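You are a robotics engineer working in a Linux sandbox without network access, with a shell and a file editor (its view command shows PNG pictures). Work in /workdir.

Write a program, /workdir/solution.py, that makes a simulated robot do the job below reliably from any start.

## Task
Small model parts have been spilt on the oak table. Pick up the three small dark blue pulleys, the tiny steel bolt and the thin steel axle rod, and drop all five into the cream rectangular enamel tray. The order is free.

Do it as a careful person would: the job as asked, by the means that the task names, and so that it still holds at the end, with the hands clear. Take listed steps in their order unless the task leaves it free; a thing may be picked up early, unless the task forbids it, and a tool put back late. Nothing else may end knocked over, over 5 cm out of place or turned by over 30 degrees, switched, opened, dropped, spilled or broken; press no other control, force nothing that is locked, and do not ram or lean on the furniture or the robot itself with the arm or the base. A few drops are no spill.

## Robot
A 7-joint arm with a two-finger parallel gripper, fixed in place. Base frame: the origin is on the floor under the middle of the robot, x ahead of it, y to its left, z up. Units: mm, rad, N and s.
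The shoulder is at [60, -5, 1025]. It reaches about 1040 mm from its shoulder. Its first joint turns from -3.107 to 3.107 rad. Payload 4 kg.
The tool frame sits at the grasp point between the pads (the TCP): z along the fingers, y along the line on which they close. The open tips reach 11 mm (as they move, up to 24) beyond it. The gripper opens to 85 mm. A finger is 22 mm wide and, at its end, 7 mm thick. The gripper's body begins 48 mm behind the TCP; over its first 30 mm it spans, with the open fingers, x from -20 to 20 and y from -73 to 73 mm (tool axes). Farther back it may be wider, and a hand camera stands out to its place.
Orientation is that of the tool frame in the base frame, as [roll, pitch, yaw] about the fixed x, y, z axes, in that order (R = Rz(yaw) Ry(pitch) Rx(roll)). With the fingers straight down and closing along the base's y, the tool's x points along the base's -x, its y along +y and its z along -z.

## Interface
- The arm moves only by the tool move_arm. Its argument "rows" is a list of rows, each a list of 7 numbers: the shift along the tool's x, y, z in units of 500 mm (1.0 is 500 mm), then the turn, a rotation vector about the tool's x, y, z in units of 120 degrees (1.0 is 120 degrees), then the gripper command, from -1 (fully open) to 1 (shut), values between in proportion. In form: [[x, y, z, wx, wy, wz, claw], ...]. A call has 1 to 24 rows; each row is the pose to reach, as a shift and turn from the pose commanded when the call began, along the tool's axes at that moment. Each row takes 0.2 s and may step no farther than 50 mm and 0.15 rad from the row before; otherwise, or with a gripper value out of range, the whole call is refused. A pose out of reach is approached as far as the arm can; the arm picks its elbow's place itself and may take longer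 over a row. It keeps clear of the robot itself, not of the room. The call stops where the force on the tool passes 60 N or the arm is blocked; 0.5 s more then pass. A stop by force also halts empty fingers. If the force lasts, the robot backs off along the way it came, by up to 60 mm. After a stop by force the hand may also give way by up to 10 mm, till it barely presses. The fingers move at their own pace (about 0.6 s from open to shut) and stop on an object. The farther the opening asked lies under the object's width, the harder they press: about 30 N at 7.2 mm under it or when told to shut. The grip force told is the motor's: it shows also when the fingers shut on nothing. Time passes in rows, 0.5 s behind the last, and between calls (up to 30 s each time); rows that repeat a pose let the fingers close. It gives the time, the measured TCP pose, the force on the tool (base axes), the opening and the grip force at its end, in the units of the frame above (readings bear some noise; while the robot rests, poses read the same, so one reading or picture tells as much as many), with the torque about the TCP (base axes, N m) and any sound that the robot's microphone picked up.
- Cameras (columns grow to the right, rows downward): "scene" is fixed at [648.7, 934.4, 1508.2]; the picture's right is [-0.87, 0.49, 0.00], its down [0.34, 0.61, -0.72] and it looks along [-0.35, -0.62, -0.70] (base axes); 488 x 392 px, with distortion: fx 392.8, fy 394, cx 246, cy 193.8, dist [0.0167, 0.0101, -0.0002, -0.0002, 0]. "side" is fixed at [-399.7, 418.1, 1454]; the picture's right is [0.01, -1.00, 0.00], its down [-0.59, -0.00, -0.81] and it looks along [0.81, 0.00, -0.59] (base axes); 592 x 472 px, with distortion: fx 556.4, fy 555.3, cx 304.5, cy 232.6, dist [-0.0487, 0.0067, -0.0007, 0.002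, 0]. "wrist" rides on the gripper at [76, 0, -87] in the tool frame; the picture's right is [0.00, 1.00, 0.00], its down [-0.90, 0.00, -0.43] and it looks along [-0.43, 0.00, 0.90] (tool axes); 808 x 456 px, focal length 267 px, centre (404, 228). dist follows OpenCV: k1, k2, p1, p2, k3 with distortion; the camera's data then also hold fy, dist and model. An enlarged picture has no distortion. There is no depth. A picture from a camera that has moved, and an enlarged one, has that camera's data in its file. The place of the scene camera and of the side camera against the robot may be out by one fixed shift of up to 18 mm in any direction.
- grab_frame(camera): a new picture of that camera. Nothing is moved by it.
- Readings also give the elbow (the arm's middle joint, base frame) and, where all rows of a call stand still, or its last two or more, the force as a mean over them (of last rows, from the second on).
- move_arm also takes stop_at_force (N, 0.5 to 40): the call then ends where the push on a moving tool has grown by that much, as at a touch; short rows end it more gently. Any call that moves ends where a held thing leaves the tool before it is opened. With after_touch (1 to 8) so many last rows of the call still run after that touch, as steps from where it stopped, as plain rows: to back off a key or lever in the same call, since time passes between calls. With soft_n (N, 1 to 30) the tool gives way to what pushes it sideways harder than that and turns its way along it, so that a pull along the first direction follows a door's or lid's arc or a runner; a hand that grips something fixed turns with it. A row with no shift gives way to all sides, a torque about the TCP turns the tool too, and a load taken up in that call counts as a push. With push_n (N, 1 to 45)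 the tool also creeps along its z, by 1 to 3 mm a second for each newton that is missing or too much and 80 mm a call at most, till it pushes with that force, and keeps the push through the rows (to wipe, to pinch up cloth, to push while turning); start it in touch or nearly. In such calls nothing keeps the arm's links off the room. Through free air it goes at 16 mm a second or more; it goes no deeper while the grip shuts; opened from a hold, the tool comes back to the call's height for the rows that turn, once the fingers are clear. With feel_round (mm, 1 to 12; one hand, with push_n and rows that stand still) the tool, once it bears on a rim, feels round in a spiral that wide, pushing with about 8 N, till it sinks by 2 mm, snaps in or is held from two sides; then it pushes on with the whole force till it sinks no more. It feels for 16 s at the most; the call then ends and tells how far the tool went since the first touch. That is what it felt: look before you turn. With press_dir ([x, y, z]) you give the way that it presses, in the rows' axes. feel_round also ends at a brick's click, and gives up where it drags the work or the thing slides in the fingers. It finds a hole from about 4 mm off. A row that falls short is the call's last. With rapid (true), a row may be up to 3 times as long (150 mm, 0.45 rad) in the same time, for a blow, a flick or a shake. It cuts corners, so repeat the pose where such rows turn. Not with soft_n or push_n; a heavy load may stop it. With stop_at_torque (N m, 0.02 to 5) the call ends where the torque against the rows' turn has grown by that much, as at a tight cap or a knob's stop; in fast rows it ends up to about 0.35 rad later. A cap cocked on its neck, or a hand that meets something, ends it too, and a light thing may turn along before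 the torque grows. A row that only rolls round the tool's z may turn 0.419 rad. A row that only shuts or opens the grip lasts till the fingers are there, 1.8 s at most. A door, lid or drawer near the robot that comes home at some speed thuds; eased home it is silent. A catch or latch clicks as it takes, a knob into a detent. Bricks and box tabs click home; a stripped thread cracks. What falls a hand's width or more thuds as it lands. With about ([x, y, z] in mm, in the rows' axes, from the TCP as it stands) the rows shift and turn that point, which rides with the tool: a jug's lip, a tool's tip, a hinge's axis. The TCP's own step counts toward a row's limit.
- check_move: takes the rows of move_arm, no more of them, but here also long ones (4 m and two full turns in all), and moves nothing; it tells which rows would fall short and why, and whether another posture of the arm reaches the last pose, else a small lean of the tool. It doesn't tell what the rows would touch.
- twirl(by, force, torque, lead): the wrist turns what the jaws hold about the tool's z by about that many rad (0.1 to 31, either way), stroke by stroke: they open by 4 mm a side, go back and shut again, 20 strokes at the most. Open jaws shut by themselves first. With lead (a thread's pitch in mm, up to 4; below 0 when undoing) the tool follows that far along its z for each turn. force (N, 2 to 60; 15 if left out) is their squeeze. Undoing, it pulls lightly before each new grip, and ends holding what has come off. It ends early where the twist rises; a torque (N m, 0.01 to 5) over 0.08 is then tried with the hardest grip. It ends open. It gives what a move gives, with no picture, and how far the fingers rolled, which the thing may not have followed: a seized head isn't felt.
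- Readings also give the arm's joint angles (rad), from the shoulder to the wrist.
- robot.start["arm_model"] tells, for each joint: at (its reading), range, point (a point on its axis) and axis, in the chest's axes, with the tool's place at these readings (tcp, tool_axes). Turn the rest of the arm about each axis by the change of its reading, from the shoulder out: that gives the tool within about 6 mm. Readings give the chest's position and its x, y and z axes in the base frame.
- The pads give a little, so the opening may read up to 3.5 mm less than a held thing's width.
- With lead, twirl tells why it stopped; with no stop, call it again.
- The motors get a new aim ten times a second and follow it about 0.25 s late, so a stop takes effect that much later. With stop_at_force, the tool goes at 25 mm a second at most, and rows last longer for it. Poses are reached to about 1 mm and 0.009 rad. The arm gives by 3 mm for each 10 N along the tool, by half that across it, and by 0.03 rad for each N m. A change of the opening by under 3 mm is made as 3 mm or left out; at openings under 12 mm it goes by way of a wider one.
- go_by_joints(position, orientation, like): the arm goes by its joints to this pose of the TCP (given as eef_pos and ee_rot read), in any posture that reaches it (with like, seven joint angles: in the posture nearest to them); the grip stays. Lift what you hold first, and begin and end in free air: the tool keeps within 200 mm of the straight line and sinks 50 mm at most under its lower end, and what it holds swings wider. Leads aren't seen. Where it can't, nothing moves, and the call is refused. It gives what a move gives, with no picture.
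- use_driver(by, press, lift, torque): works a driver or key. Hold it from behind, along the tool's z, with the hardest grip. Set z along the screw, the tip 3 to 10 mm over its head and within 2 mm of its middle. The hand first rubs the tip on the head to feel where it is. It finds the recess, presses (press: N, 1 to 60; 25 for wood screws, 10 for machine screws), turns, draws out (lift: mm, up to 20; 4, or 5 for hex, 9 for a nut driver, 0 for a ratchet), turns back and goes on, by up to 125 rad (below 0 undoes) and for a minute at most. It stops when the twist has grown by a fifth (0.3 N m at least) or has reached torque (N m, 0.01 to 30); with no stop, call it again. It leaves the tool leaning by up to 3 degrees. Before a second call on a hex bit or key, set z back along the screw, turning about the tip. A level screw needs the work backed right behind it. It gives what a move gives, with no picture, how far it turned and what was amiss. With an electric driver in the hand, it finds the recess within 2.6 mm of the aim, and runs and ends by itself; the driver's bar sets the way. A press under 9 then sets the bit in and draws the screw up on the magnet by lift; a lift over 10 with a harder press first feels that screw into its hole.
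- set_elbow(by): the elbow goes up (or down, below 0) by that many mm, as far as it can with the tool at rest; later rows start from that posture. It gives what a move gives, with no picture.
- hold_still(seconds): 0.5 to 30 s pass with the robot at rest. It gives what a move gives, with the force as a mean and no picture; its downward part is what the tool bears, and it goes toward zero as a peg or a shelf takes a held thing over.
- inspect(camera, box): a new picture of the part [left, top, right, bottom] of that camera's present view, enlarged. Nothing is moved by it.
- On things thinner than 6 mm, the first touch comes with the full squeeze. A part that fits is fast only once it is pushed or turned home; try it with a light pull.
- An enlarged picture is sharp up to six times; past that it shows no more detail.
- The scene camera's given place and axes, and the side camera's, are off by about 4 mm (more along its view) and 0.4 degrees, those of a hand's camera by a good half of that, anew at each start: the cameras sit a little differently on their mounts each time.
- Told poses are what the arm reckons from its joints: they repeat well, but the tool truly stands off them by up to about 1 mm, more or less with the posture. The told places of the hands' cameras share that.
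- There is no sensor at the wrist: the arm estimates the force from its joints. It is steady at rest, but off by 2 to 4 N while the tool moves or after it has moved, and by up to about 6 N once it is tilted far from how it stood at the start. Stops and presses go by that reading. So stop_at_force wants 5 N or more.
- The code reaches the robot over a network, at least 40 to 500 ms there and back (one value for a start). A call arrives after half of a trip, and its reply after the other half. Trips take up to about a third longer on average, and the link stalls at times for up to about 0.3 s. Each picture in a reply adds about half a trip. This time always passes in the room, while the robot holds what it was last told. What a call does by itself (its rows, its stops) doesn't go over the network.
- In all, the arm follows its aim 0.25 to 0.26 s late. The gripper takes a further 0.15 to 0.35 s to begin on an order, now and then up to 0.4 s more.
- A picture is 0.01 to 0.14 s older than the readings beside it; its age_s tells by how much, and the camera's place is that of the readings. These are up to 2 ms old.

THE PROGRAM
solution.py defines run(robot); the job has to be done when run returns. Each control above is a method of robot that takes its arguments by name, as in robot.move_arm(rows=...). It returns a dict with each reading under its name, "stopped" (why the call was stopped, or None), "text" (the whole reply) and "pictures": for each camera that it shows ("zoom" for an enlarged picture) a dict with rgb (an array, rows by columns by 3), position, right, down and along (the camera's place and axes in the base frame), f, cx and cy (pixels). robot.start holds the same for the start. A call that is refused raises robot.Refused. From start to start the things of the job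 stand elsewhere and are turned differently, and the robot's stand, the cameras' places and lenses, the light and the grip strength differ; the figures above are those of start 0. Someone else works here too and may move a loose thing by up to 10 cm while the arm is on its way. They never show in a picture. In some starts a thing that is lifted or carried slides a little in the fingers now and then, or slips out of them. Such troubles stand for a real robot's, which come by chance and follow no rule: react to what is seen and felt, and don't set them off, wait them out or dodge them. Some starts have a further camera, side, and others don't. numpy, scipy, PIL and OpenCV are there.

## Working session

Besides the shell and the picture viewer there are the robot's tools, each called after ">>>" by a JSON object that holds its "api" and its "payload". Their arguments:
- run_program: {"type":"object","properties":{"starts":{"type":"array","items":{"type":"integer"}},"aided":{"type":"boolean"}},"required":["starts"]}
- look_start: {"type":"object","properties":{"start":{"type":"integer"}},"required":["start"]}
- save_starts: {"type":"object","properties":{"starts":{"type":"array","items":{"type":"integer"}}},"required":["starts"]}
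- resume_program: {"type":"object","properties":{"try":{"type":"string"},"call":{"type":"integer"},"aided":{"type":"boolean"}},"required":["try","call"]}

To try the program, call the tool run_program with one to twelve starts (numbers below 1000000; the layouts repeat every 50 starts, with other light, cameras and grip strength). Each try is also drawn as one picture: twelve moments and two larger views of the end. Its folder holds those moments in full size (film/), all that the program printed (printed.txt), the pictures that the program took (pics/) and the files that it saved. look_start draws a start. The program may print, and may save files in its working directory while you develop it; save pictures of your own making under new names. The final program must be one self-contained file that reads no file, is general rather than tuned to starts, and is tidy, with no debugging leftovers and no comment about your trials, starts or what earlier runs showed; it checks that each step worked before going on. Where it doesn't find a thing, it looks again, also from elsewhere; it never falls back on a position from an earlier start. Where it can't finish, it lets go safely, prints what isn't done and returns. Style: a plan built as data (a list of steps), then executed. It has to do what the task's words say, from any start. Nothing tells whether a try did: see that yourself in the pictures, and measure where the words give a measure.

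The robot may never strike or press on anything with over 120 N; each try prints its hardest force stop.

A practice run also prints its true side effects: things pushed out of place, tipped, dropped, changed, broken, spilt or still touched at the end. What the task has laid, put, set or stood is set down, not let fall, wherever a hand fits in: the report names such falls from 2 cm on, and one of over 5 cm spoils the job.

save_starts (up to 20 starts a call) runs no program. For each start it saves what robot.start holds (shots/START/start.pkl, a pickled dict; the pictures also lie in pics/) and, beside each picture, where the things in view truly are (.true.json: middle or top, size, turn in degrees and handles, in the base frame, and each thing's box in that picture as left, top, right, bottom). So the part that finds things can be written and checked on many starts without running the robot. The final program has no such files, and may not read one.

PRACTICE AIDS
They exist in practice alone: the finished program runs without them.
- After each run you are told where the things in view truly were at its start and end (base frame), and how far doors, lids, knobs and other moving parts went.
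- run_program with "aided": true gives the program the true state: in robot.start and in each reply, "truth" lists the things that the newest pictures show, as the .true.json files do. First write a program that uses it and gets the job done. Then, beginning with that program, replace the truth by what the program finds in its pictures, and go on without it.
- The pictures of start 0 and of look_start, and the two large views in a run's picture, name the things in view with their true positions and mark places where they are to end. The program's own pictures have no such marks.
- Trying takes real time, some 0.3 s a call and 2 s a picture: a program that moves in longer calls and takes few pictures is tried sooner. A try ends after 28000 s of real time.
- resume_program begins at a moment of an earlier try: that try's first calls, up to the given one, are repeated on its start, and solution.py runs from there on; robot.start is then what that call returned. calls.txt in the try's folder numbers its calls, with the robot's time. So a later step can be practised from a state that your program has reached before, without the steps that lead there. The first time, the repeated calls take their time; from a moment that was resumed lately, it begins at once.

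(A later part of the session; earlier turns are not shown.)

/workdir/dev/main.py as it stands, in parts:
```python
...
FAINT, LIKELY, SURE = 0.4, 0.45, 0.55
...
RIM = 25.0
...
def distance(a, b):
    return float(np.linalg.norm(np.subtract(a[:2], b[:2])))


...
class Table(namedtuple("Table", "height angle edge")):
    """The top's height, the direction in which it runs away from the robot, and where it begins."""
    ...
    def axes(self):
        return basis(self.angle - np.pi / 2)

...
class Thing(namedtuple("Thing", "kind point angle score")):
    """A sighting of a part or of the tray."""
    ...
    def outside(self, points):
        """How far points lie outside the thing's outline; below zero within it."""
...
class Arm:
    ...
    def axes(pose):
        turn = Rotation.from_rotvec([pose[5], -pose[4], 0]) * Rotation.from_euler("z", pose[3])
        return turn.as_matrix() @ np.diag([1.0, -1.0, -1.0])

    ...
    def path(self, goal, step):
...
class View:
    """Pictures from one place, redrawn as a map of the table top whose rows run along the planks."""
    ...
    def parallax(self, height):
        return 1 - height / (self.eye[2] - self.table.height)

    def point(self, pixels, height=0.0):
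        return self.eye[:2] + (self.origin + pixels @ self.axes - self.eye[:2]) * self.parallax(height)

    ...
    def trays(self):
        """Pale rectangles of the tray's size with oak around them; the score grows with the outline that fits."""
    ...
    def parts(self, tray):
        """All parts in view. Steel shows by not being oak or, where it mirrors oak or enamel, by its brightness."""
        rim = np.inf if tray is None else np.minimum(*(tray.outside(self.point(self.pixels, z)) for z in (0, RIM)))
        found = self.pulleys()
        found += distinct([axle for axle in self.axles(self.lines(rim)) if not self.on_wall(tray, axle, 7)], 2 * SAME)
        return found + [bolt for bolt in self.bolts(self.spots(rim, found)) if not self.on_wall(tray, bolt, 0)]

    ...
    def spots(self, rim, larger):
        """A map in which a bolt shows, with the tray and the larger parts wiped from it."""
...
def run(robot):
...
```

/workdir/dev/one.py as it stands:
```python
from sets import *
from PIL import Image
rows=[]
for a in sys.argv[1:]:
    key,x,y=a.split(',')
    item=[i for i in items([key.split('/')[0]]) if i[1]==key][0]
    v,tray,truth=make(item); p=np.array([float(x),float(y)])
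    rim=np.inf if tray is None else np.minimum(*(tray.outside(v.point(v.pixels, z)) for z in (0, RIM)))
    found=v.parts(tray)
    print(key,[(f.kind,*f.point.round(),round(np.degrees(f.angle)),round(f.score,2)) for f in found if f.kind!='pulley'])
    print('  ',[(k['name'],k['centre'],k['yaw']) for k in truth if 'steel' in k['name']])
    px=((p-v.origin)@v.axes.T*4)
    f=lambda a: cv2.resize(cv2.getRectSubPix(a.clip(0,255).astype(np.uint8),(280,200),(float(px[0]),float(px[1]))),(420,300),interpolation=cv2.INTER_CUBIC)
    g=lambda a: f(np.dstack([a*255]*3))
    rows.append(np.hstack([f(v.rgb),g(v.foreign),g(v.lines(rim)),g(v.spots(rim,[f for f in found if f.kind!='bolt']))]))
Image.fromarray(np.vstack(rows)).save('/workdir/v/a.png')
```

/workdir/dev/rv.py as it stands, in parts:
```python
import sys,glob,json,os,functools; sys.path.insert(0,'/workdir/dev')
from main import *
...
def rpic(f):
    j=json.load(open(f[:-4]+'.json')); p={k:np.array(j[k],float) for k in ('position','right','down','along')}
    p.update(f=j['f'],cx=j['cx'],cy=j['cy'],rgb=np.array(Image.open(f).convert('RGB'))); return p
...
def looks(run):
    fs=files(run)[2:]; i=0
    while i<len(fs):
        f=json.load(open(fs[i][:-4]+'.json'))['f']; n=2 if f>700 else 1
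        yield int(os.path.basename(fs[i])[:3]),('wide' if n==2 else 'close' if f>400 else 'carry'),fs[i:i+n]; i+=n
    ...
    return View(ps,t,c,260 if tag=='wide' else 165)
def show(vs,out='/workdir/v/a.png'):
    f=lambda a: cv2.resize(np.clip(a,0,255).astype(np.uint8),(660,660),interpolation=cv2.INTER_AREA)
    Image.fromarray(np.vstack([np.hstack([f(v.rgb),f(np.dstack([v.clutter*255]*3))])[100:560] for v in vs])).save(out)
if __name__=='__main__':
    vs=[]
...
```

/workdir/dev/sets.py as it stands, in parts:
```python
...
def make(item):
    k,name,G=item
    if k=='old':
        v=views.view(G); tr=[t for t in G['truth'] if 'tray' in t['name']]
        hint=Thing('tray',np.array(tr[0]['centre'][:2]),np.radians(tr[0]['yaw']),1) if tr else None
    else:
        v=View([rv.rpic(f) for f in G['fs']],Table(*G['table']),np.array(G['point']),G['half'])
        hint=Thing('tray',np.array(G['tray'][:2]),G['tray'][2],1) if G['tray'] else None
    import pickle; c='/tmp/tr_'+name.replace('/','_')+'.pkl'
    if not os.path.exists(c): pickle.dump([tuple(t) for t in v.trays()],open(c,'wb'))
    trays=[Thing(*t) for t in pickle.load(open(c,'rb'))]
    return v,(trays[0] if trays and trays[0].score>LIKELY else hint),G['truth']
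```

>>> {"api": "run_program", "payload": {"starts": [51,52,53,54,56,57,58,59], "aided": true}}

```text
start 51: the program ran to its end; ended at 703 s after 384 calls; force stops 0; side effects: none; picture: runs/018_start51/film.png
truly, at the start (base frame, mm): small blue pulley middle [374.0, 523.0, 765.0], turned 83.0 degrees; enamel parts tray middle [432.0, 277.0, 772.0], turned 67.0 degrees; small blue pulley middle [717.0, 89.0, 765.0], turned -121.0 degrees; small blue pulley middle [198.0, 477.0, 765.0], turned -79.0 degrees; medium steel axle middle [563.0, 253.0, 762.0], turned 125.0 degrees; brass flywheel middle [541.0, 513.0, 764.0], turned -45.0 degrees; medium perforated strip middle [611.0, 400.0, 761.0], turned -41.0 degrees; grease brush middle [482.0, 626.0, 765.0], turned -37.0 degrees
truly, at the end (base frame, mm): small blue pulley middle [406.0, 325.0, 769.0], turned 94.0 degrees; enamel parts tray middle [410.0, 286.0, 772.0], turned 67.0 degrees; small blue pulley middle [397.0, 276.0, 769.0], turned -60.0 degrees; small blue pulley middle [383.0, 247.0, 769.0], turned -59.0 degrees; medium steel axle middle [431.0, 273.0, 766.0], turned 157.0 degrees; nickel motor reversing lever middle [869.0, 402.0, 856.0], turned to -0.0 degrees (shut 0.0, open 24.0); knurled brush cap middle [772.0, 338.0, 814.0], turned -45.0 degrees; brown motor reversing lever middle [854.0, 468.0, 856.0], turned to 0.0 degrees (shut 0.0, open -24.0); nickel motor brake lever middle [847.0, 393.0, 808.0], turned to -0.0 degrees (shut 0.0, open 20.0); electric motor shaft middle [771.0, 337.0, 792.0], turned to 0.0 degrees (shut 0.0, open 360.0); electric motor middle [800.0, 327.0, 792.0], turned -45.0 degrees; brown motor brake lever middle [805.0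, 447.0, 808.0], turned to -0.0 degrees (shut 0.0, open 20.0); red motor reversing lever middle [787.0, 501.0, 837.0], turned to -0.0 degrees (shut 0.0, open 16.0); electric motor reversing lever middle [828.0, 293.0, 799.0], turned to 0.0 degrees (shut 0.0, open 28.0); nickel clockwork motor middle [904.0, 420.0, 807.0], turned 23.0 degrees; riveted black clockwork motor drive shaft middle [949.0, 379.0, 830.0], turned to 0.0 degrees (shut 0.0, open 360.0)
truly, parts that move: electric motor shaft turns from 0 (shut) to 360 (open) degrees: 0 at the start, 0 to 0 on the way, 0 at the end; electric motor reversing lever turns from 0 (shut) to 28 (open) degrees: 0 at the start, 0 to 0 on the way, 0 at the end; nickel motor reversing lever turns from 0 (shut) to 24 (open) degrees: -0 at the start, -0 to -0 on the way, -0 at the end; red motor reversing lever turns from 0 (shut) to 16 (open) degrees: -0 at the start, -0 to -0 on the way, -0 at the end; brown motor brake lever turns from 0 (shut) to 20 (open) degrees: -0 at the start, -0 to -0 on the way, -0 at the end; red motor brake lever turns from 0 (shut) to 14 (open) degrees: -0 at the start, -0 to -0 on the way, -0 at the end; nickel motor brake lever turns from 0 (shut) to 20 (open) degrees: -0 at the start, -0 to -0 on the way, -0 at the end; crackle black clockwork motor drive shaft turns from 0 (shut) to 360 (open) degrees: 0 at the start, 0 to 0 on the way, 0 at the end
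pulley: the fingers did not close on the pulley
pulley: dropped
bolt: dropped
bolt: dropped
put the bolt into the tray: no bolt was found
axle: dropped
axle: dropped
bolt: the fingers did not close on the bolt
bolt: the fingers did not close on the bolt
bolt: the fingers did not close on the bolt
bolt: the fingers did not close on the bolt
bolt: the fingers did not close on the bolt
put the bolt into the tray: no bolt was found
Not done: put the bolt into the tray

start 52: the program ran to its end; ended at 418 s after 214 calls; force stops 0; side effects: none; picture: runs/018_start52/film.png
truly, at the start (base frame, mm): small blue pulley middle [467.0, 603.0, 765.0], turned 130.0 degrees; enamel parts tray middle [527.0, 352.0, 772.0], turned 143.0 degrees; small blue pulley middle [556.0, 229.0, 765.0], turned 45.0 degrees; small blue pulley middle [334.0, 495.0, 765.0], turned 62.0 degrees; medium steel axle middle [810.0, 234.0, 762.0], turned -142.0 degrees
truly, at the end (base frame, mm): small blue pulley middle [531.0, 330.0, 769.0], turned 23.0 degrees; enamel parts tray middle [511.0, 330.0, 772.0], turned 143.0 degrees; small blue pulley middle [555.0, 310.0, 769.0], turned -59.0 degrees; small blue pulley middle [476.0, 369.0, 769.0], turned -2.0 degrees; medium steel axle middle [563.0, 302.0, 784.0], turned -86.0 degrees; electric motor reversing lever middle [863.0, 399.0, 799.0], turned to 0.0 degrees (shut 0.0, open 28.0); knurled brush cap middle [807.0, 444.0, 814.0], turned -45.0 degrees; electric motor middle [835.0, 433.0, 792.0], turned -45.0 degrees; electric motor shaft middle [806.0, 443.0, 792.0], turned to 0.0 degrees (shut 0.0, open 360.0); nickel motor reversing lever middle [904.0, 508.0, 856.0], turned to -0.0 degrees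 (shut 0.0, open 24.0); nickel motor brake lever middle [882.0, 499.0, 808.0], turned to -0.0 degrees (shut 0.0, open 20.0); crackle black clockwork motor drive shaft middle [1013.0, 431.0, 830.0], turned to 0.0 degrees (shut 0.0, open 360.0); crackle black clockwork motor winding square middle [993.0, 409.0, 796.0], turned to 0.0 degrees (shut 0.0, open -360.0); smooth black clockwork motor drive shaft middle [1046.0, 386.0, 830.0], turned to 0.0 degrees (shut 0.0, open 360.0); smooth black clockwork motor winding square middle [1026.0, 365.0, 796.0], turned to 0.0 degrees (shut 0.0, open -360.0); smooth black clockwork motor middle [1028.0, 380.0, 798.0], turned 20.0 degrees
truly, parts that move: electric motor shaft turns from 0 (shut) to 360 (open) degrees: 0 at the start, 0 to 0 on the way, 0 at the end; electric motor reversing lever turns from 0 (shut) to 28 (open) degrees: 0 at the start, 0 to 0 on the way, 0 at the end; nickel motor reversing lever turns from 0 (shut) to 24 (open) degrees: -0 at the start, -0 to -0 on the way, -0 at the end; brown motor brake lever turns from 0 (shut) to 20 (open) degrees: -0 at the start, -0 to -0 on the way, -0 at the end; red motor brake lever turns from 0 (shut) to 14 (open) degrees: -0 at the start, -0 to -0 on the way, -0 at the end; nickel motor brake lever turns from 0 (shut) to 20 (open) degrees: -0 at the start, -0 to -0 on the way, -0 at the end; red motor reversing lever turns from 0 (shut) to 16 (open) degrees: -0 at the start, -0 to -0 on the way, -0 at the end; crackle black clockwork motor winding square turns from 0 (shut) to -360 (open) degrees: 0 at the start, 0 to 0 on the way, 0 at the end
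pulley: dropped
bolt: dropped
axle: dropped
put the axle into the tray: no axle was found
put the axle into the tray: no axle was found
Not done: put the axle into the tray

start 53: the program ran to its end; ended at 699 s after 329 calls; force stops 0; side effects: none; picture: runs/018_start53/film.png
truly, at the start (base frame, mm): small blue pulley middle [257.0, 513.0, 765.0], turned -129.0 degrees; enamel parts tray middle [443.0, 453.0, 772.0], turned 55.0 degrees; small blue pulley middle [581.0, 335.0, 765.0], turned -132.0 degrees; small blue pulley middle [277.0, 706.0, 765.0], turned -43.0 degrees; medium steel axle middle [754.0, 293.0, 762.0], turned 105.0 degrees
truly, at the end (base frame, mm): small blue pulley middle [406.0, 463.0, 769.0], turned -110.0 degrees; enamel parts tray middle [423.0, 468.0, 772.0], turned 55.0 degrees; small blue pulley middle [440.0, 513.0, 769.0], turned -101.0 degrees; small blue pulley middle [424.0, 488.0, 769.0], turned -138.0 degrees; medium steel axle middle [459.0, 444.0, 766.0], turned 143.0 degrees; electric motor reversing lever middle [863.0, 398.0, 799.0], turned to 0.0 degrees (shut 0.0, open 28.0); knurled brush cap middle [808.0, 444.0, 814.0], turned -45.0 degrees; electric motor middle [836.0, 432.0, 792.0], turned -45.0 degrees; electric motor shaft middle [806.0, 443.0, 792.0], turned to 0.0 degrees (shut 0.0, open 360.0); nickel motor reversing lever middle [904.0, 508.0, 856.0], turned to -0.0 degrees (shut 0.0, open 24.0); nickel motor brake lever middle [882.0, 499.0, 808.0], turned to -0.0 degrees (shut 0.0, open 20.0); crackle black clockwork motor drive shaft middle [1013.0, 430.0, 830.0], turned to 0.0 degrees (shut 0.0, open 360.0); smooth black clockwork motor drive shaft middle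 [1047.0, 385.0, 830.0], turned to 0.0 degrees (shut 0.0, open 360.0); crackle black clockwork motor middle [995.0, 424.0, 798.0], turned 20.0 degrees; smooth black clockwork motor middle [1029.0, 379.0, 798.0], turned 20.0 degrees; riveted black clockwork motor drive shaft middle [985.0, 484.0, 830.0], turned to 0.0 degrees (shut 0.0, open 360.0)
truly, parts that move: electric motor shaft turns from 0 (shut) to 360 (open) degrees: 0 at the start, 0 to 0 on the way, 0 at the end; nickel motor reversing lever turns from 0 (shut) to 24 (open) degrees: -0 at the start, -0 to -0 on the way, -0 at the end; red motor brake lever turns from 0 (shut) to 14 (open) degrees: -0 at the start, -0 to -0 on the way, -0 at the end; brown motor brake lever turns from 0 (shut) to 20 (open) degrees: -0 at the start, -0 to -0 on the way, -0 at the end; nickel motor brake lever turns from 0 (shut) to 20 (open) degrees: -0 at the start, -0 to -0 on the way, -0 at the end; red motor reversing lever turns from 0 (shut) to 16 (open) degrees: -0 at the start, -0 to -0 on the way, -0 at the end; crackle black clockwork motor drive shaft turns from 0 (shut) to 360 (open) degrees: 0 at the start, 0 to 0 on the way, 0 at the end; smooth black clockwork motor drive shaft turns from 0 (shut) to 360 (open) degrees: 0 at the start, 0 to 0 on the way, 0 at the end
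pulley: dropped
bolt: the part slipped from the fingers
bolt: dropped
put the bolt into the tray: no bolt was found
axle: dropped
axle: dropped
put the axle into the tray: no axle was found
put the axle into the tray: no axle was found
Not done: put the axle into the tray

start 54: the program ran to its end; ended at 711 s after 370 calls; force stops 0; side effects: none; picture: runs/018_start54/film.png
truly, at the start (base frame, mm): small blue pulley middle [395.0, 476.0, 765.0], turned 66.0 degrees; enamel parts tray middle [496.0, 285.0, 772.0], turned 153.0 degrees; small blue pulley middle [828.0, 133.0, 765.0], turned 160.0 degrees; small blue pulley middle [264.0, 546.0, 765.0], turned 79.0 degrees; medium steel axle middle [801.0, -13.0, 762.0], turned 97.0 degrees
truly, at the end (base frame, mm): small blue pulley middle [478.0, 272.0, 769.0], turned -54.0 degrees; enamel parts tray middle [482.0, 259.0, 772.0], turned 153.0 degrees; small blue pulley middle [504.0, 259.0, 769.0], turned 128.0 degrees; small blue pulley middle [530.0, 245.0, 769.0], turned 149.0 degrees; medium steel axle middle [473.0, 236.0, 766.0], turned -115.0 degrees; knurled brush cap middle [807.0, 374.0, 814.0], turned -45.0 degrees; electric motor reversing lever middle [863.0, 328.0, 799.0], turned to 0.0 degrees (shut 0.0, open 28.0); electric motor shaft middle [806.0, 373.0, 792.0], turned to 0.0 degrees (shut 0.0, open 360.0); electric motor middle [835.0, 362.0, 792.0], turned -45.0 degrees; nickel motor reversing lever middle [904.0, 438.0, 856.0], turned to -0.0 degrees (shut 0.0, open 24.0); nickel motor brake lever middle [882.0, 428.0, 808.0], turned to -0.0 degrees (shut 0.0, open 20.0); crackle black clockwork motor drive shaft middle [1013.0, 360.0, 830.0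], turned to 0.0 degrees (shut 0.0, open 360.0); crackle black clockwork motor middle [995.0, 354.0, 798.0], turned 20.0 degrees; brown motor reversing lever middle [890.0, 503.0, 856.0], turned to 0.0 degrees (shut 0.0, open -24.0); brown motor brake lever middle [840.0, 482.0, 808.0], turned to -0.0 degrees (shut 0.0, open 20.0); riveted black clockwork motor drive shaft middle [985.0, 414.0, 830.0], turned to 0.0 degrees (shut 0.0, open 360.0)
truly, parts that move: electric motor shaft turns from 0 (shut) to 360 (open) degrees: 0 at the start, 0 to 0 on the way, 0 at the end; electric motor reversing lever turns from 0 (shut) to 28 (open) degrees: 0 at the start, 0 to 0 on the way, 0 at the end; nickel motor reversing lever turns from 0 (shut) to 24 (open) degrees: -0 at the start, -0 to -0 on the way, -0 at the end; red motor reversing lever turns from 0 (shut) to 16 (open) degrees: -0 at the start, -0 to -0 on the way, -0 at the end; brown motor brake lever turns from 0 (shut) to 20 (open) degrees: -0 at the start, -0 to -0 on the way, -0 at the end; red motor brake lever turns from 0 (shut) to 14 (open) degrees: -0 at the start, -0 to -0 on the way, -0 at the end; nickel motor brake lever turns from 0 (shut) to 20 (open) degrees: -0 at the start, -0 to -0 on the way, -0 at the end; crackle black clockwork motor drive shaft turns from 0 (shut) to 360 (open) degrees: 0 at the start, 0 to 0 on the way, 0 at the end
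pulley: the fingers did not close on the pulley
pulley: dropped
bolt: dropped
put the bolt into the tray: no bolt was found
axle: the fingers did not close on the axle
axle: the fingers did not close on the axle
axle: dropped
axle: dropped
bolt: the fingers did not close on the bolt
bolt: the fingers did not close on the bolt
bolt: the fingers did not close on the bolt
bolt: the fingers did not close on the bolt
bolt: the fingers did not close on the bolt
put the bolt into the tray: no bolt was found
Not done: put the bolt into the tray

start 56: the program ran to its end; ended at 491 s after 257 calls; force stops 0; side effects: none; picture: runs/018_start56/film.png
truly, at the start (base frame, mm): small blue pulley middle [292.0, 653.0, 765.0], turned -146.0 degrees; enamel parts tray middle [499.0, 464.0, 772.0], turned -137.0 degrees; small blue pulley middle [674.0, 172.0, 765.0], turned -103.0 degrees; small blue pulley middle [517.0, 355.0, 765.0], turned 101.0 degrees; small steel bolt middle [692.0, 94.0, 764.0], turned -148.0 degrees; medium steel axle middle [693.0, 273.0, 762.0], turned -132.0 degrees
truly, at the end (base frame, mm): small blue pulley middle [452.0, 488.0, 769.0], turned 107.0 degrees; enamel parts tray middle [473.0, 493.0, 772.0], turned -138.0 degrees; small blue pulley middle [498.0, 532.0, 769.0], turned -81.0 degrees; small blue pulley middle [476.0, 511.0, 769.0], turned 100.0 degrees; small steel bolt middle [631.0, 259.0, 764.0], turned -141.0 degrees; medium steel axle middle [517.0, 438.0, 762.0], turned -41.0 degrees; medium perforated strip middle [682.0, 470.0, 761.0], turned -41.0 degrees; brass flywheel middle [611.0, 584.0, 764.0], turned -45.0 degrees; tie-on ticket middle [685.0, 584.0, 760.0], turned 160.0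 degrees; grease brush middle [553.0, 697.0, 765.0], turned -37.0 degrees; knurled brush cap middle [843.0, 409.0, 814.0], turned -45.0 degrees; red thread middle [770.0, 557.0, 763.0]; electric motor shaft middle [842.0, 408.0, 792.0], turned to 0.0 degrees (shut 0.0, open 360.0); red motor reversing lever middle [857.0, 572.0, 837.0], turned to -0.0 degrees (shut 0.0, open 16.0)
truly, parts that move: electric motor shaft turns from 0 (shut) to 360 (open) degrees: 0 at the start, 0 to 0 on the way, 0 at the end; electric motor reversing lever turns from 0 (shut) to 28 (open) degrees: 0 at the start, 0 to 0 on the way, 0 at the end; red motor brake lever turns from 0 (shut) to 14 (open) degrees: -0 at the start, -0 to -0 on the way, -0 at the end; red motor reversing lever turns from 0 (shut) to 16 (open) degrees: -0 at the start, -0 to -0 on the way, -0 at the end; nickel motor brake lever turns from 0 (shut) to 20 (open) degrees: -0 at the start, -0 to -0 on the way, -0 at the end; brown motor brake lever turns from 0 (shut) to 20 (open) degrees: -0 at the start, -0 to -0 on the way, -0 at the end; outer terminal nut turns from 0 (shut) to 360 (open) degrees: -0 at the start, -0 to -0 on the way, -0 at the end; outer terminal nut neck slides from 0 (shut) to 1 (open) mm: 0 at the start, 0 to 0 on the way, 0 at the end
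pulley: dropped
bolt: the part slipped from the fingers
put the bolt into the tray: no bolt was found
axle: dropped
axle: dropped
put the axle into the tray: no room can be made beside the axle
put the bolt into the tray: no bolt was found
put the axle into the tray: no room can be made beside the axle
Not done: put the bolt into the tray; put the axle into the tray

start 57: the program ran to its end; ended at 478 s after 237 calls; force stops 0; side effects: none; picture: runs/018_start57/film.png
truly, at the start (base frame, mm): small blue pulley middle [145.0, 498.0, 765.0], turned 71.0 degrees; enamel parts tray middle [281.0, 527.0, 772.0], turned -86.0 degrees; small blue pulley middle [580.0, 165.0, 765.0], turned -5.0 degrees; small blue pulley middle [274.0, 369.0, 765.0], turned 26.0 degrees; small steel bolt middle [473.0, 337.0, 764.0], turned 38.0 degrees; medium steel axle middle [587.0, 276.0, 762.0], turned 22.0 degrees; knurled brush cap middle [701.0, 409.0, 814.0], turned -45.0 degrees; electric motor shaft middle [700.0, 408.0, 792.0], turned to 0.0 degrees (shut 0.0, open 360.0); medium perforated strip middle [541.0, 470.0, 761.0], turned -41.0 degrees; electric motor reversing lever middle [757.0, 363.0, 799.0], turned to 0.0 degrees (shut 0.0, open 28.0); electric motor middle [729.0, 397.0, 792.0], turned -45.0 degrees; outer terminal nut middle [755.0, 357.0, 774.0], turned to -0.0 degrees (shut 0.0, open 360.0)
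truly, at the end (base frame, mm): small blue pulley middle [268.0, 519.0, 769.0], turned 117.0 degrees; enamel parts tray middle [281.0, 527.0, 772.0], turned -85.0 degrees; small blue pulley middle [263.0, 572.0, 769.0], turned 15.0 degrees; small blue pulley middle [266.0, 548.0, 769.0], turned 72.0 degrees; small steel bolt middle [309.0, 507.0, 768.0], turned 86.0 degrees; medium steel axle middle [337.0, 498.0, 762.0], turned -175.0 degrees; electric motor reversing lever middle [757.0, 363.0, 799.0], turned to 0.0 degrees (shut 0.0, open 28.0); knurled brush cap middle [701.0, 409.0, 814.0], turned -45.0 degrees; outer terminal nut middle [755.0, 357.0, 774.0], turned to -0.0 degrees (shut 0.0, open 360.0); electric motor middle [729.0, 397.0, 792.0], turned -45.0 degrees; electric motor shaft middle [700.0, 408.0, 792.0], turned to 0.0 degrees (shut 0.0, open 360.0); smooth black clockwork motor middle [922.0, 344.0, 798.0], turned 20.0 degrees; crackle black clockwork motor middle [889.0, 389.0, 798.0], turned 20.0 degrees; nickel motor brake lever middle [776.0, 464.0, 808.0], turned to -0.0 degrees (shut 0.0, open 20.0); riveted black clockwork motor middle [861.0, 441.0, 798.0], turned 21.0 degrees
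truly, parts that move: electric motor shaft turns from 0 (shut) to 360 (open) degrees: 0 at the start, 0 to 0 on the way, 0 at the end; electric motor reversing lever turns from 0 (shut) to 28 (open) degrees: 0 at the start, 0 to 0 on the way, 0 at the end; outer terminal nut turns from 0 (shut) to 360 (open) degrees: -0 at the start, -0 to -0 on the way, -0 at the end; red motor reversing lever turns from 0 (shut) to 16 (open) degrees: -0 at the start, -0 to -0 on the way, -0 at the end; brown motor brake lever turns from 0 (shut) to 20 (open) degrees: -0 at the start, -0 to -0 on the way, -0 at the end; nickel motor brake lever turns from 0 (shut) to 20 (open) degrees: -0 at the start, -0 to -0 on the way, -0 at the end; red motor brake lever turns from 0 (shut) to 14 (open) degrees: -0 at the start, -0 to -0 on the way, -0 at the end; outer terminal nut neck slides from 0 (shut) to 1 (open) mm: 0 at the start, 0 to 0 on the way, 0 at the end
pulley: dropped
bolt: dropped
axle: dropped
axle: dropped
put the axle into the tray: no axle was found
put the axle into the tray: no axle was found
Not done: put the axle into the tray

start 58: the program ran to its end; ended at 501 s after 260 calls; force stops 0; side effects: none; picture: runs/018_start58/film.png
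truly, at the start (base frame, mm): small blue pulley middle [239.0, 644.0, 765.0], turned -74.0 degrees; enamel parts tray middle [467.0, 396.0, 772.0], turned 15.0 degrees; small blue pulley middle [513.0, 279.0, 765.0], turned 17.0 degrees; small blue pulley middle [313.0, 500.0, 765.0], turned -176.0 degrees; medium steel axle middle [779.0, 279.0, 762.0], turned 100.0 degrees; medium perforated strip middle [611.0, 541.0, 761.0], turned -41.0 degrees; knurled brush cap middle [772.0, 480.0, 814.0], turned -45.0 degrees
truly, at the end (base frame, mm): small blue pulley middle [501.0, 447.0, 769.0], turned -138.0 degrees; enamel parts tray middle [458.0, 426.0, 772.0], turned 15.0 degrees; small blue pulley middle [414.0, 422.0, 769.0], turned -4.0 degrees; small blue pulley middle [448.0, 443.0, 769.0], turned 127.0 degrees; small steel bolt middle [473.0, 416.0, 768.0], turned -1.0 degrees; medium steel axle middle [519.0, 396.0, 780.0], turned 106.0 degrees; electric motor reversing lever middle [828.0, 434.0, 799.0], turned to 0.0 degrees (shut 0.0, open 28.0); knurled brush cap middle [772.0, 480.0, 814.0], turned -45.0 degrees; electric motor middle [800.0, 468.0, 792.0], turned -45.0 degrees; electric motor shaft middle [771.0, 479.0, 792.0], turned to 0.0 degrees (shut 0.0, open 360.0); nickel motor reversing lever middle [869.0, 544.0, 856.0], turned to -0.0 degrees (shut 0.0, open 24.0); smooth black clockwork motor drive shaft middle [1011.0, 421.0, 830.0], turned to 0.0 degrees (shut 0.0, open 360.0); crackle black clockwork motor drive shaft middle [978.0, 466.0, 830.0], turned to 0.0 degrees (shut 0.0, open 360.0); smooth black clockwork motor middle [993.0, 415.0, 798.0], turned 20.0 degrees; crackle black clockwork motor middle [960.0, 460.0, 798.0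], turned 20.0 degrees; nickel motor brake lever middle [847.0, 534.0, 808.0], turned to -0.0 degrees (shut 0.0, open 20.0)
truly, parts that move: electric motor shaft turns from 0 (shut) to 360 (open) degrees: 0 at the start, 0 to 0 on the way, 0 at the end; electric motor reversing lever turns from 0 (shut) to 28 (open) degrees: 0 at the start, 0 to 0 on the way, 0 at the end; nickel motor reversing lever turns from 0 (shut) to 24 (open) degrees: -0 at the start, -0 to -0 on the way, -0 at the end; nickel motor brake lever turns from 0 (shut) to 20 (open) degrees: -0 at the start, -0 to -0 on the way, -0 at the end; brown motor brake lever turns from 0 (shut) to 20 (open) degrees: -0 at the start, -0 to -0 on the way, -0 at the end; red motor brake lever turns from 0 (shut) to 14 (open) degrees: -0 at the start, -0 to -0 on the way, -0 at the end; red motor reversing lever turns from 0 (shut) to 16 (open) degrees: -0 at the start, -0 to -0 on the way, -0 at the end; smooth black clockwork motor drive shaft turns from 0 (shut) to 360 (open) degrees: 0 at the start, 0 to 0 on the way, 0 at the end
pulley: dropped
bolt: dropped
bolt: dropped
axle: dropped
put the axle into the tray: no axle was found
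put the axle into the tray: no axle was found
Not done: put the axle into the tray

start 59: the program ran to its end; ended at 519 s after 258 calls; force stops 0; side effects: none; picture: runs/018_start59/film.png
truly, at the start (base frame, mm): small blue pulley middle [134.0, 581.0, 765.0], turned 140.0 degrees; enamel parts tray middle [416.0, 385.0, 772.0], turned -83.0 degrees; small blue pulley middle [712.0, 227.0, 765.0], turned -98.0 degrees; small blue pulley middle [68.0, 604.0, 765.0], turned 70.0 degrees; medium steel axle middle [585.0, 181.0, 762.0], turned 139.0 degrees
truly, at the end (base frame, mm): small blue pulley middle [425.0, 422.0, 769.0], turned -176.0 degrees; enamel parts tray middle [407.0, 385.0, 772.0], turned -83.0 degrees; small blue pulley middle [392.0, 397.0, 769.0], turned -14.0 degrees; small blue pulley middle [398.0, 370.0, 769.0], turned 76.0 degrees; small steel bolt middle [388.0, 431.0, 767.0], turned 64.0 degrees; medium steel axle middle [462.0, 328.0, 787.0], turned 174.0 degrees; electric motor reversing lever middle [792.0, 328.0, 799.0], turned to 0.0 degrees (shut 0.0, open 28.0); knurled brush cap middle [737.0, 373.0, 814.0], turned -45.0 degrees; electric motor middle [765.0, 362.0, 792.0], turned -45.0 degrees; electric motor shaft middle [736.0, 372.0, 792.0], turned to 0.0 degrees (shut 0.0, open 360.0); nickel motor reversing lever middle [834.0, 437.0, 856.0], turned to -0.0 degrees (shut 0.0, open 24.0); crackle black clockwork motor drive shaft middle [942.0, 360.0, 830.0], turned to 0.0 degrees (shut 0.0, open 360.0); smooth black clockwork motor drive shaft middle [976.0, 315.0, 830.0], turned to 0.0 degrees (shut 0.0, open 360.0); nickel motor brake lever middle [812.0, 428.0, 808.0], turned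 to -0.0 degrees (shut 0.0, open 20.0); smooth black clockwork motor middle [958.0, 309.0, 798.0], turned 20.0 degrees; crackle black clockwork motor middle [925.0, 353.0, 798.0], turned 20.0 degrees
truly, parts that move: electric motor shaft turns from 0 (shut) to 360 (open) degrees: 0 at the start, 0 to 0 on the way, 0 at the end; electric motor reversing lever turns from 0 (shut) to 28 (open) degrees: 0 at the start, 0 to 0 on the way, 0 at the end; nickel motor reversing lever turns from 0 (shut) to 24 (open) degrees: -0 at the start, -0 to -0 on the way, -0 at the end; nickel motor brake lever turns from 0 (shut) to 20 (open) degrees: -0 at the start, -0 to -0 on the way, -0 at the end; brown motor brake lever turns from 0 (shut) to 20 (open) degrees: -0 at the start, -0 to -0 on the way, -0 at the end; red motor reversing lever turns from 0 (shut) to 16 (open) degrees: -0 at the start, -0 to -0 on the way, -0 at the end; brown motor reversing lever turns from 0 (shut) to -24 (open) degrees: 0 at the start, 0 to 0 on the way, 0 at the end; red motor brake lever turns from 0 (shut) to 14 (open) degrees: -0 at the start, -0 to -0 on the way, -0 at the end
pulley: dropped
bolt: dropped
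bolt: dropped
axle: dropped
put the axle into the tray: no axle was found
put the axle into the tray: no axle was found
Not done: put the axle into the tray
```

```bash
cd /workdir && cat > dev/tl.py <<'E'
# montage of tray looks: RUN[:N]; N = the look's index from the end among looks that show the tray centred
import sys,json; sys.path.insert(0,'/workdir/dev')
import rv
from main import *
from PIL import Image
def load(run):
    L=json.load(open(f'/workdir/runs/{run}/looks.json')); K=[l for l in rv.looks(run) if l[1]!='carry']
    return [dict(l,n=n,tag=tag,fs=fs) for l,(n,tag,fs) in zip(L,K)]
def view(l): return View([rv.rpic(f) for f in l['fs']],Table(*l['table']),np.array(l['point']),l['half'])
def tile(v,p,txt,R=240,S=390,marks=()):
    px=((p-v.origin)@v.axes.T*4); im=cv2.resize(cv2.getRectSubPix(v.rgb.clip(0,255).astype(np.uint8),(2*R,2*R),(float(px[0]),float(px[1]))),(S,S),interpolation=cv2.INTER_AREA)
    for m in marks:
        q=((m-v.origin)@v.axes.T*4-px)*S/2/R+S/2; cv2.circle(im,tuple(q.round().astype(int).tolist()),14,(0,255,0),1)
    cv2.putText(im,txt,(2,14),0,0.5,(255,255,255)); return im
def save(T,n=4):
    T=T+[T[0]*0]*(-len(T)%n); Image.fromarray(np.vstack([np.hstack(T[i:i+n]) for i in range(0,len(T),n)])).save('/workdir/v/a.png')
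if __name__=='__main__':
    T=[]
    for a in sys.argv[1:]:
        run,*n=a.split(':'); L=load(run)
        if n: l=[l for l in L if l['n']==int(n[0])][0]
        else: l=[l for l in L if l['tray'] and l['tag']=='close' and distance(l['point'],l['tray'])<12][-1]
        st=[(t['name'][-4:],t['centre'],t['yaw']) for t in l['truth'] if t['name'] in('small steel bolt','medium steel axle')]
        print(run,l['n'],st); v=view(l)
        T.append(tile(v,np.array(l['tray'][:2]),f"{run[4:]}:{l['n']}",marks=[v.eye[:2]+(np.array(s[1][:2])-v.eye[:2])/v.parallax(s[1][2]-760) for s in st if s[0]=='bolt']))
    save(T)
E
python3 dev/tl.py 018_start5{1,2,3,4,6,7,8,9}
```

```text
018_start51 304 [('bolt', [473.0, 332.0, 767.0], 91.0), ('axle', [431.0, 273.0, 766.0], 157.0)]
018_start52 156 [('bolt', [540.0, 303.0, 767.0], 83.0), ('axle', [563.0, 302.0, 784.0], -86.0)]
018_start53 289 [('bolt', [455.0, 457.0, 768.0], 28.0), ('axle', [459.0, 444.0, 766.0], 143.0)]
018_start54 285 [('bolt', [522.0, 244.0, 778.0], 133.0), ('axle', [473.0, 236.0, 766.0], -115.0)]
018_start56 243 [('bolt', [631.0, 259.0, 764.0], -141.0), ('axle', [517.0, 438.0, 762.0], -41.0)]
018_start57 191 [('bolt', [309.0, 507.0, 768.0], 86.0), ('axle', [337.0, 498.0, 762.0], -175.0)]
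018_start58 215 [('bolt', [473.0, 416.0, 768.0], -1.0), ('axle', [519.0, 396.0, 780.0], 106.0)]
018_start59 203 [('bolt', [388.0, 431.0, 767.0], 64.0), ('axle', [462.0, 328.0, 787.0], 174.0)]
```

View /workdir/v/a.png

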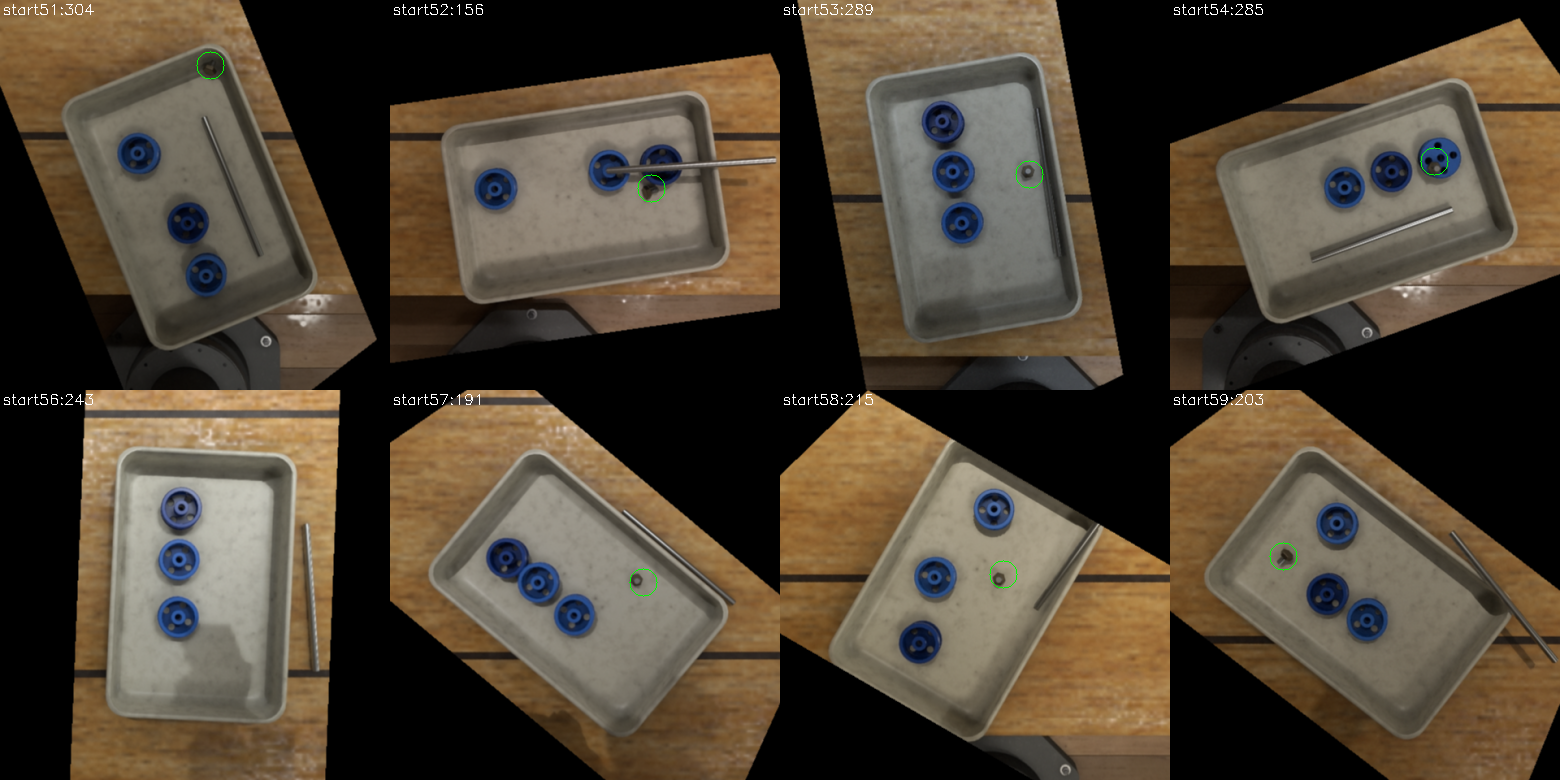

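```bash
cd /workdir && f(){ grep "^#" runs/018_start$1/log.txt | sed -e "s/('pulley[^)]*),* *//g" -e "s/('tray', /(T /g" -e "s/'//g" -e 's/\.0,/,/g' | tr -s ' ' | cut -c1-150; }; f 57 | awk '/deliver axle/{n++} n==2' | head -12; echo; f 56 | awk '/deliver bolt/{n++} n==1' | head -14; python3 dev/one.py 18_56/$(f 56 | awk '/deliver bolt/{n++} n==1' | grep look | head -1 | cut -d' ' -f3),631,259 | sed 's/np.float64//g'
```

```text
# deliver axle [[335.87, 479.58], 1.68, 0, 0]
# let_go 1
# check_tray
# look 143 [253. 527.] 235 [(T 255, 528, 0.89), (bolt, 281, 508, 0.91)]
# look 145 [254. 526.] 235 [(T 252, 529, 0.59), (bolt, 280, 502, 0.92)]
# look 148 [254. 526.] 450 [(T 252, 525, 1.08), (bolt, 279, 506, 0.91)]
# make_room [axle, [254.44, 526.1], 1.66, 1.0]
# check_tray
# look 156 [282. 530.] 235 [(T 280, 530, 0.91), (bolt, 307, 510, 0.9)]
# look 158 [254. 526.] 235 [(T 277, 517, 0.6), (bolt, 304, 504, 0.9)]
# look 161 [254. 526.] 450 [(T 279, 528, 1.07), (bolt, 305, 508, 0.91)]
# look 164 [113. 731.] 450 []

# deliver bolt [[691.96, 94.76], 0.67, 0, 0.0]
# let_go 1
# look 99 [574. 328.] 235 [(T 504, 457, 0.34)]
# look 102 [574. 328.] 450 [(T 501, 463, 0.72), (axle, 693, 274, 0.93)]
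# look 104 [876. 245.] 235 [(bolt, 892, 381, 0.36)]
# look 106 [850. 262.] 235 []
# look 108 [892. 381.] 235 []
# look 111 [183. 802.] 450 []
# look 114 [410. 576.] 450 [(T 498, 466, 0.89), ]
# look 117 [636. 350.] 450 [(T 500, 462, 0.61), (axle, 692, 275, 0.92)]
# look 120 [862. 123.] 450 [(bolt, 875, 245, 0.5), (bolt, 850, 262, 0.38)]
# look 122 [875. 245.] 235 []
# look 124 [850. 262.] 235 []
# look 127 [915. 7.] 450 []Traceback (most recent call last):
  File "/workdir/dev/one.py", line 6, in <module>
    item=[i for i in items([key.split('/')[0]]) if i[1]==key][0]
         ~~~~~~~~~~~~~~~~~~~~~~~~~~~~~~~~~~~~~~~~~~~~~~~~~~~~^^^
IndexError: list index out of range
```

View /workdir/v/a.png

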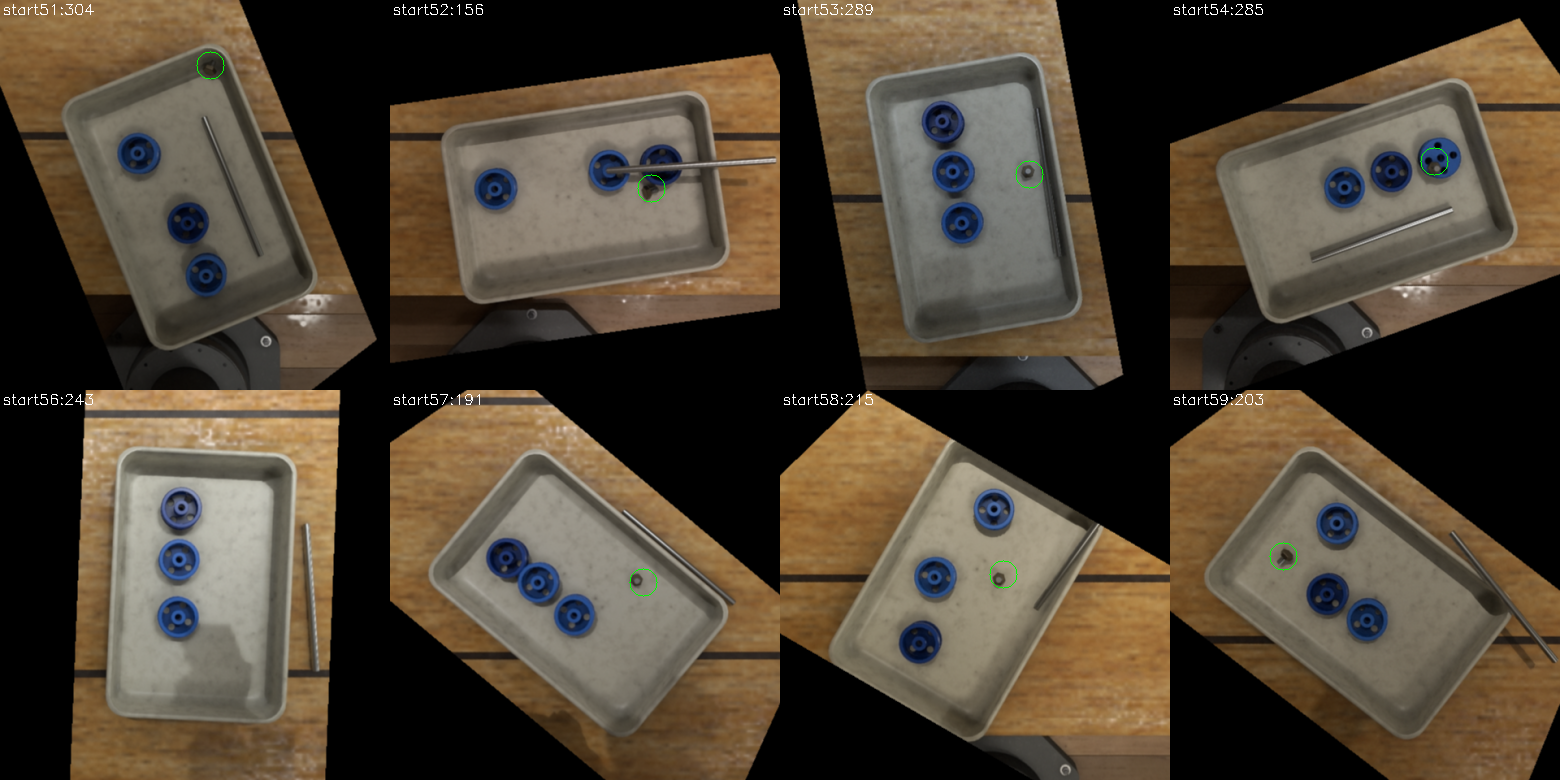

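```bash
cd /workdir && cat > dev/one.py <<'E'
from tl import *
rows=[]
for a in sys.argv[1:]:
    run,n,x,y=a.split(','); p=np.array([float(x),float(y)])
    L=[l for l in load(run) if l['n']>=int(n) and distance(l['point'],p)<(190 if l['tag']=='wide' else 75)]
    for l in L[:3]:
        v=view(l); tr=v.trays(); tray=tr[0] if tr and tr[0].score>LIKELY else Thing('tray',np.array(l['tray'][:2]),l['tray'][2],1)
        rim=np.minimum(*(tray.outside(v.point(v.pixels, z)) for z in (0, RIM)))
        found=v.parts(tray)
        print(l['n'],l['tag'],[(f.kind,*f.point.round().tolist(),round(np.degrees(f.angle)),round(f.score,2)) for f in found if f.kind!='pulley'])
        px=((p-v.origin)@v.axes.T*4)
        f=lambda a: cv2.resize(cv2.getRectSubPix(a.clip(0,255).astype(np.uint8),(120,70),(float(px[0]),float(px[1]))),(300,175),interpolation=cv2.INTER_CUBIC)
        g=lambda a: f(np.dstack([a*255]*3))
        rows.append(np.hstack([f(v.rgb),g(v.foreign),g(v.clutter),g(v.spots(rim,[f for f in found if f.kind!='bolt']))]))
Image.fromarray(np.vstack(rows)).save('/workdir/v/b.png')
E
python3 dev/one.py 018_start56,95,631,259
```

```text
128 wide [('axle', 693.0, 274.0, 138, 0.93)]
145 wide [('axle', 692.0, 275.0, 138, 0.92)]
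160 wide [('axle', 693.0, 275.0, 138, 0.85)]
```

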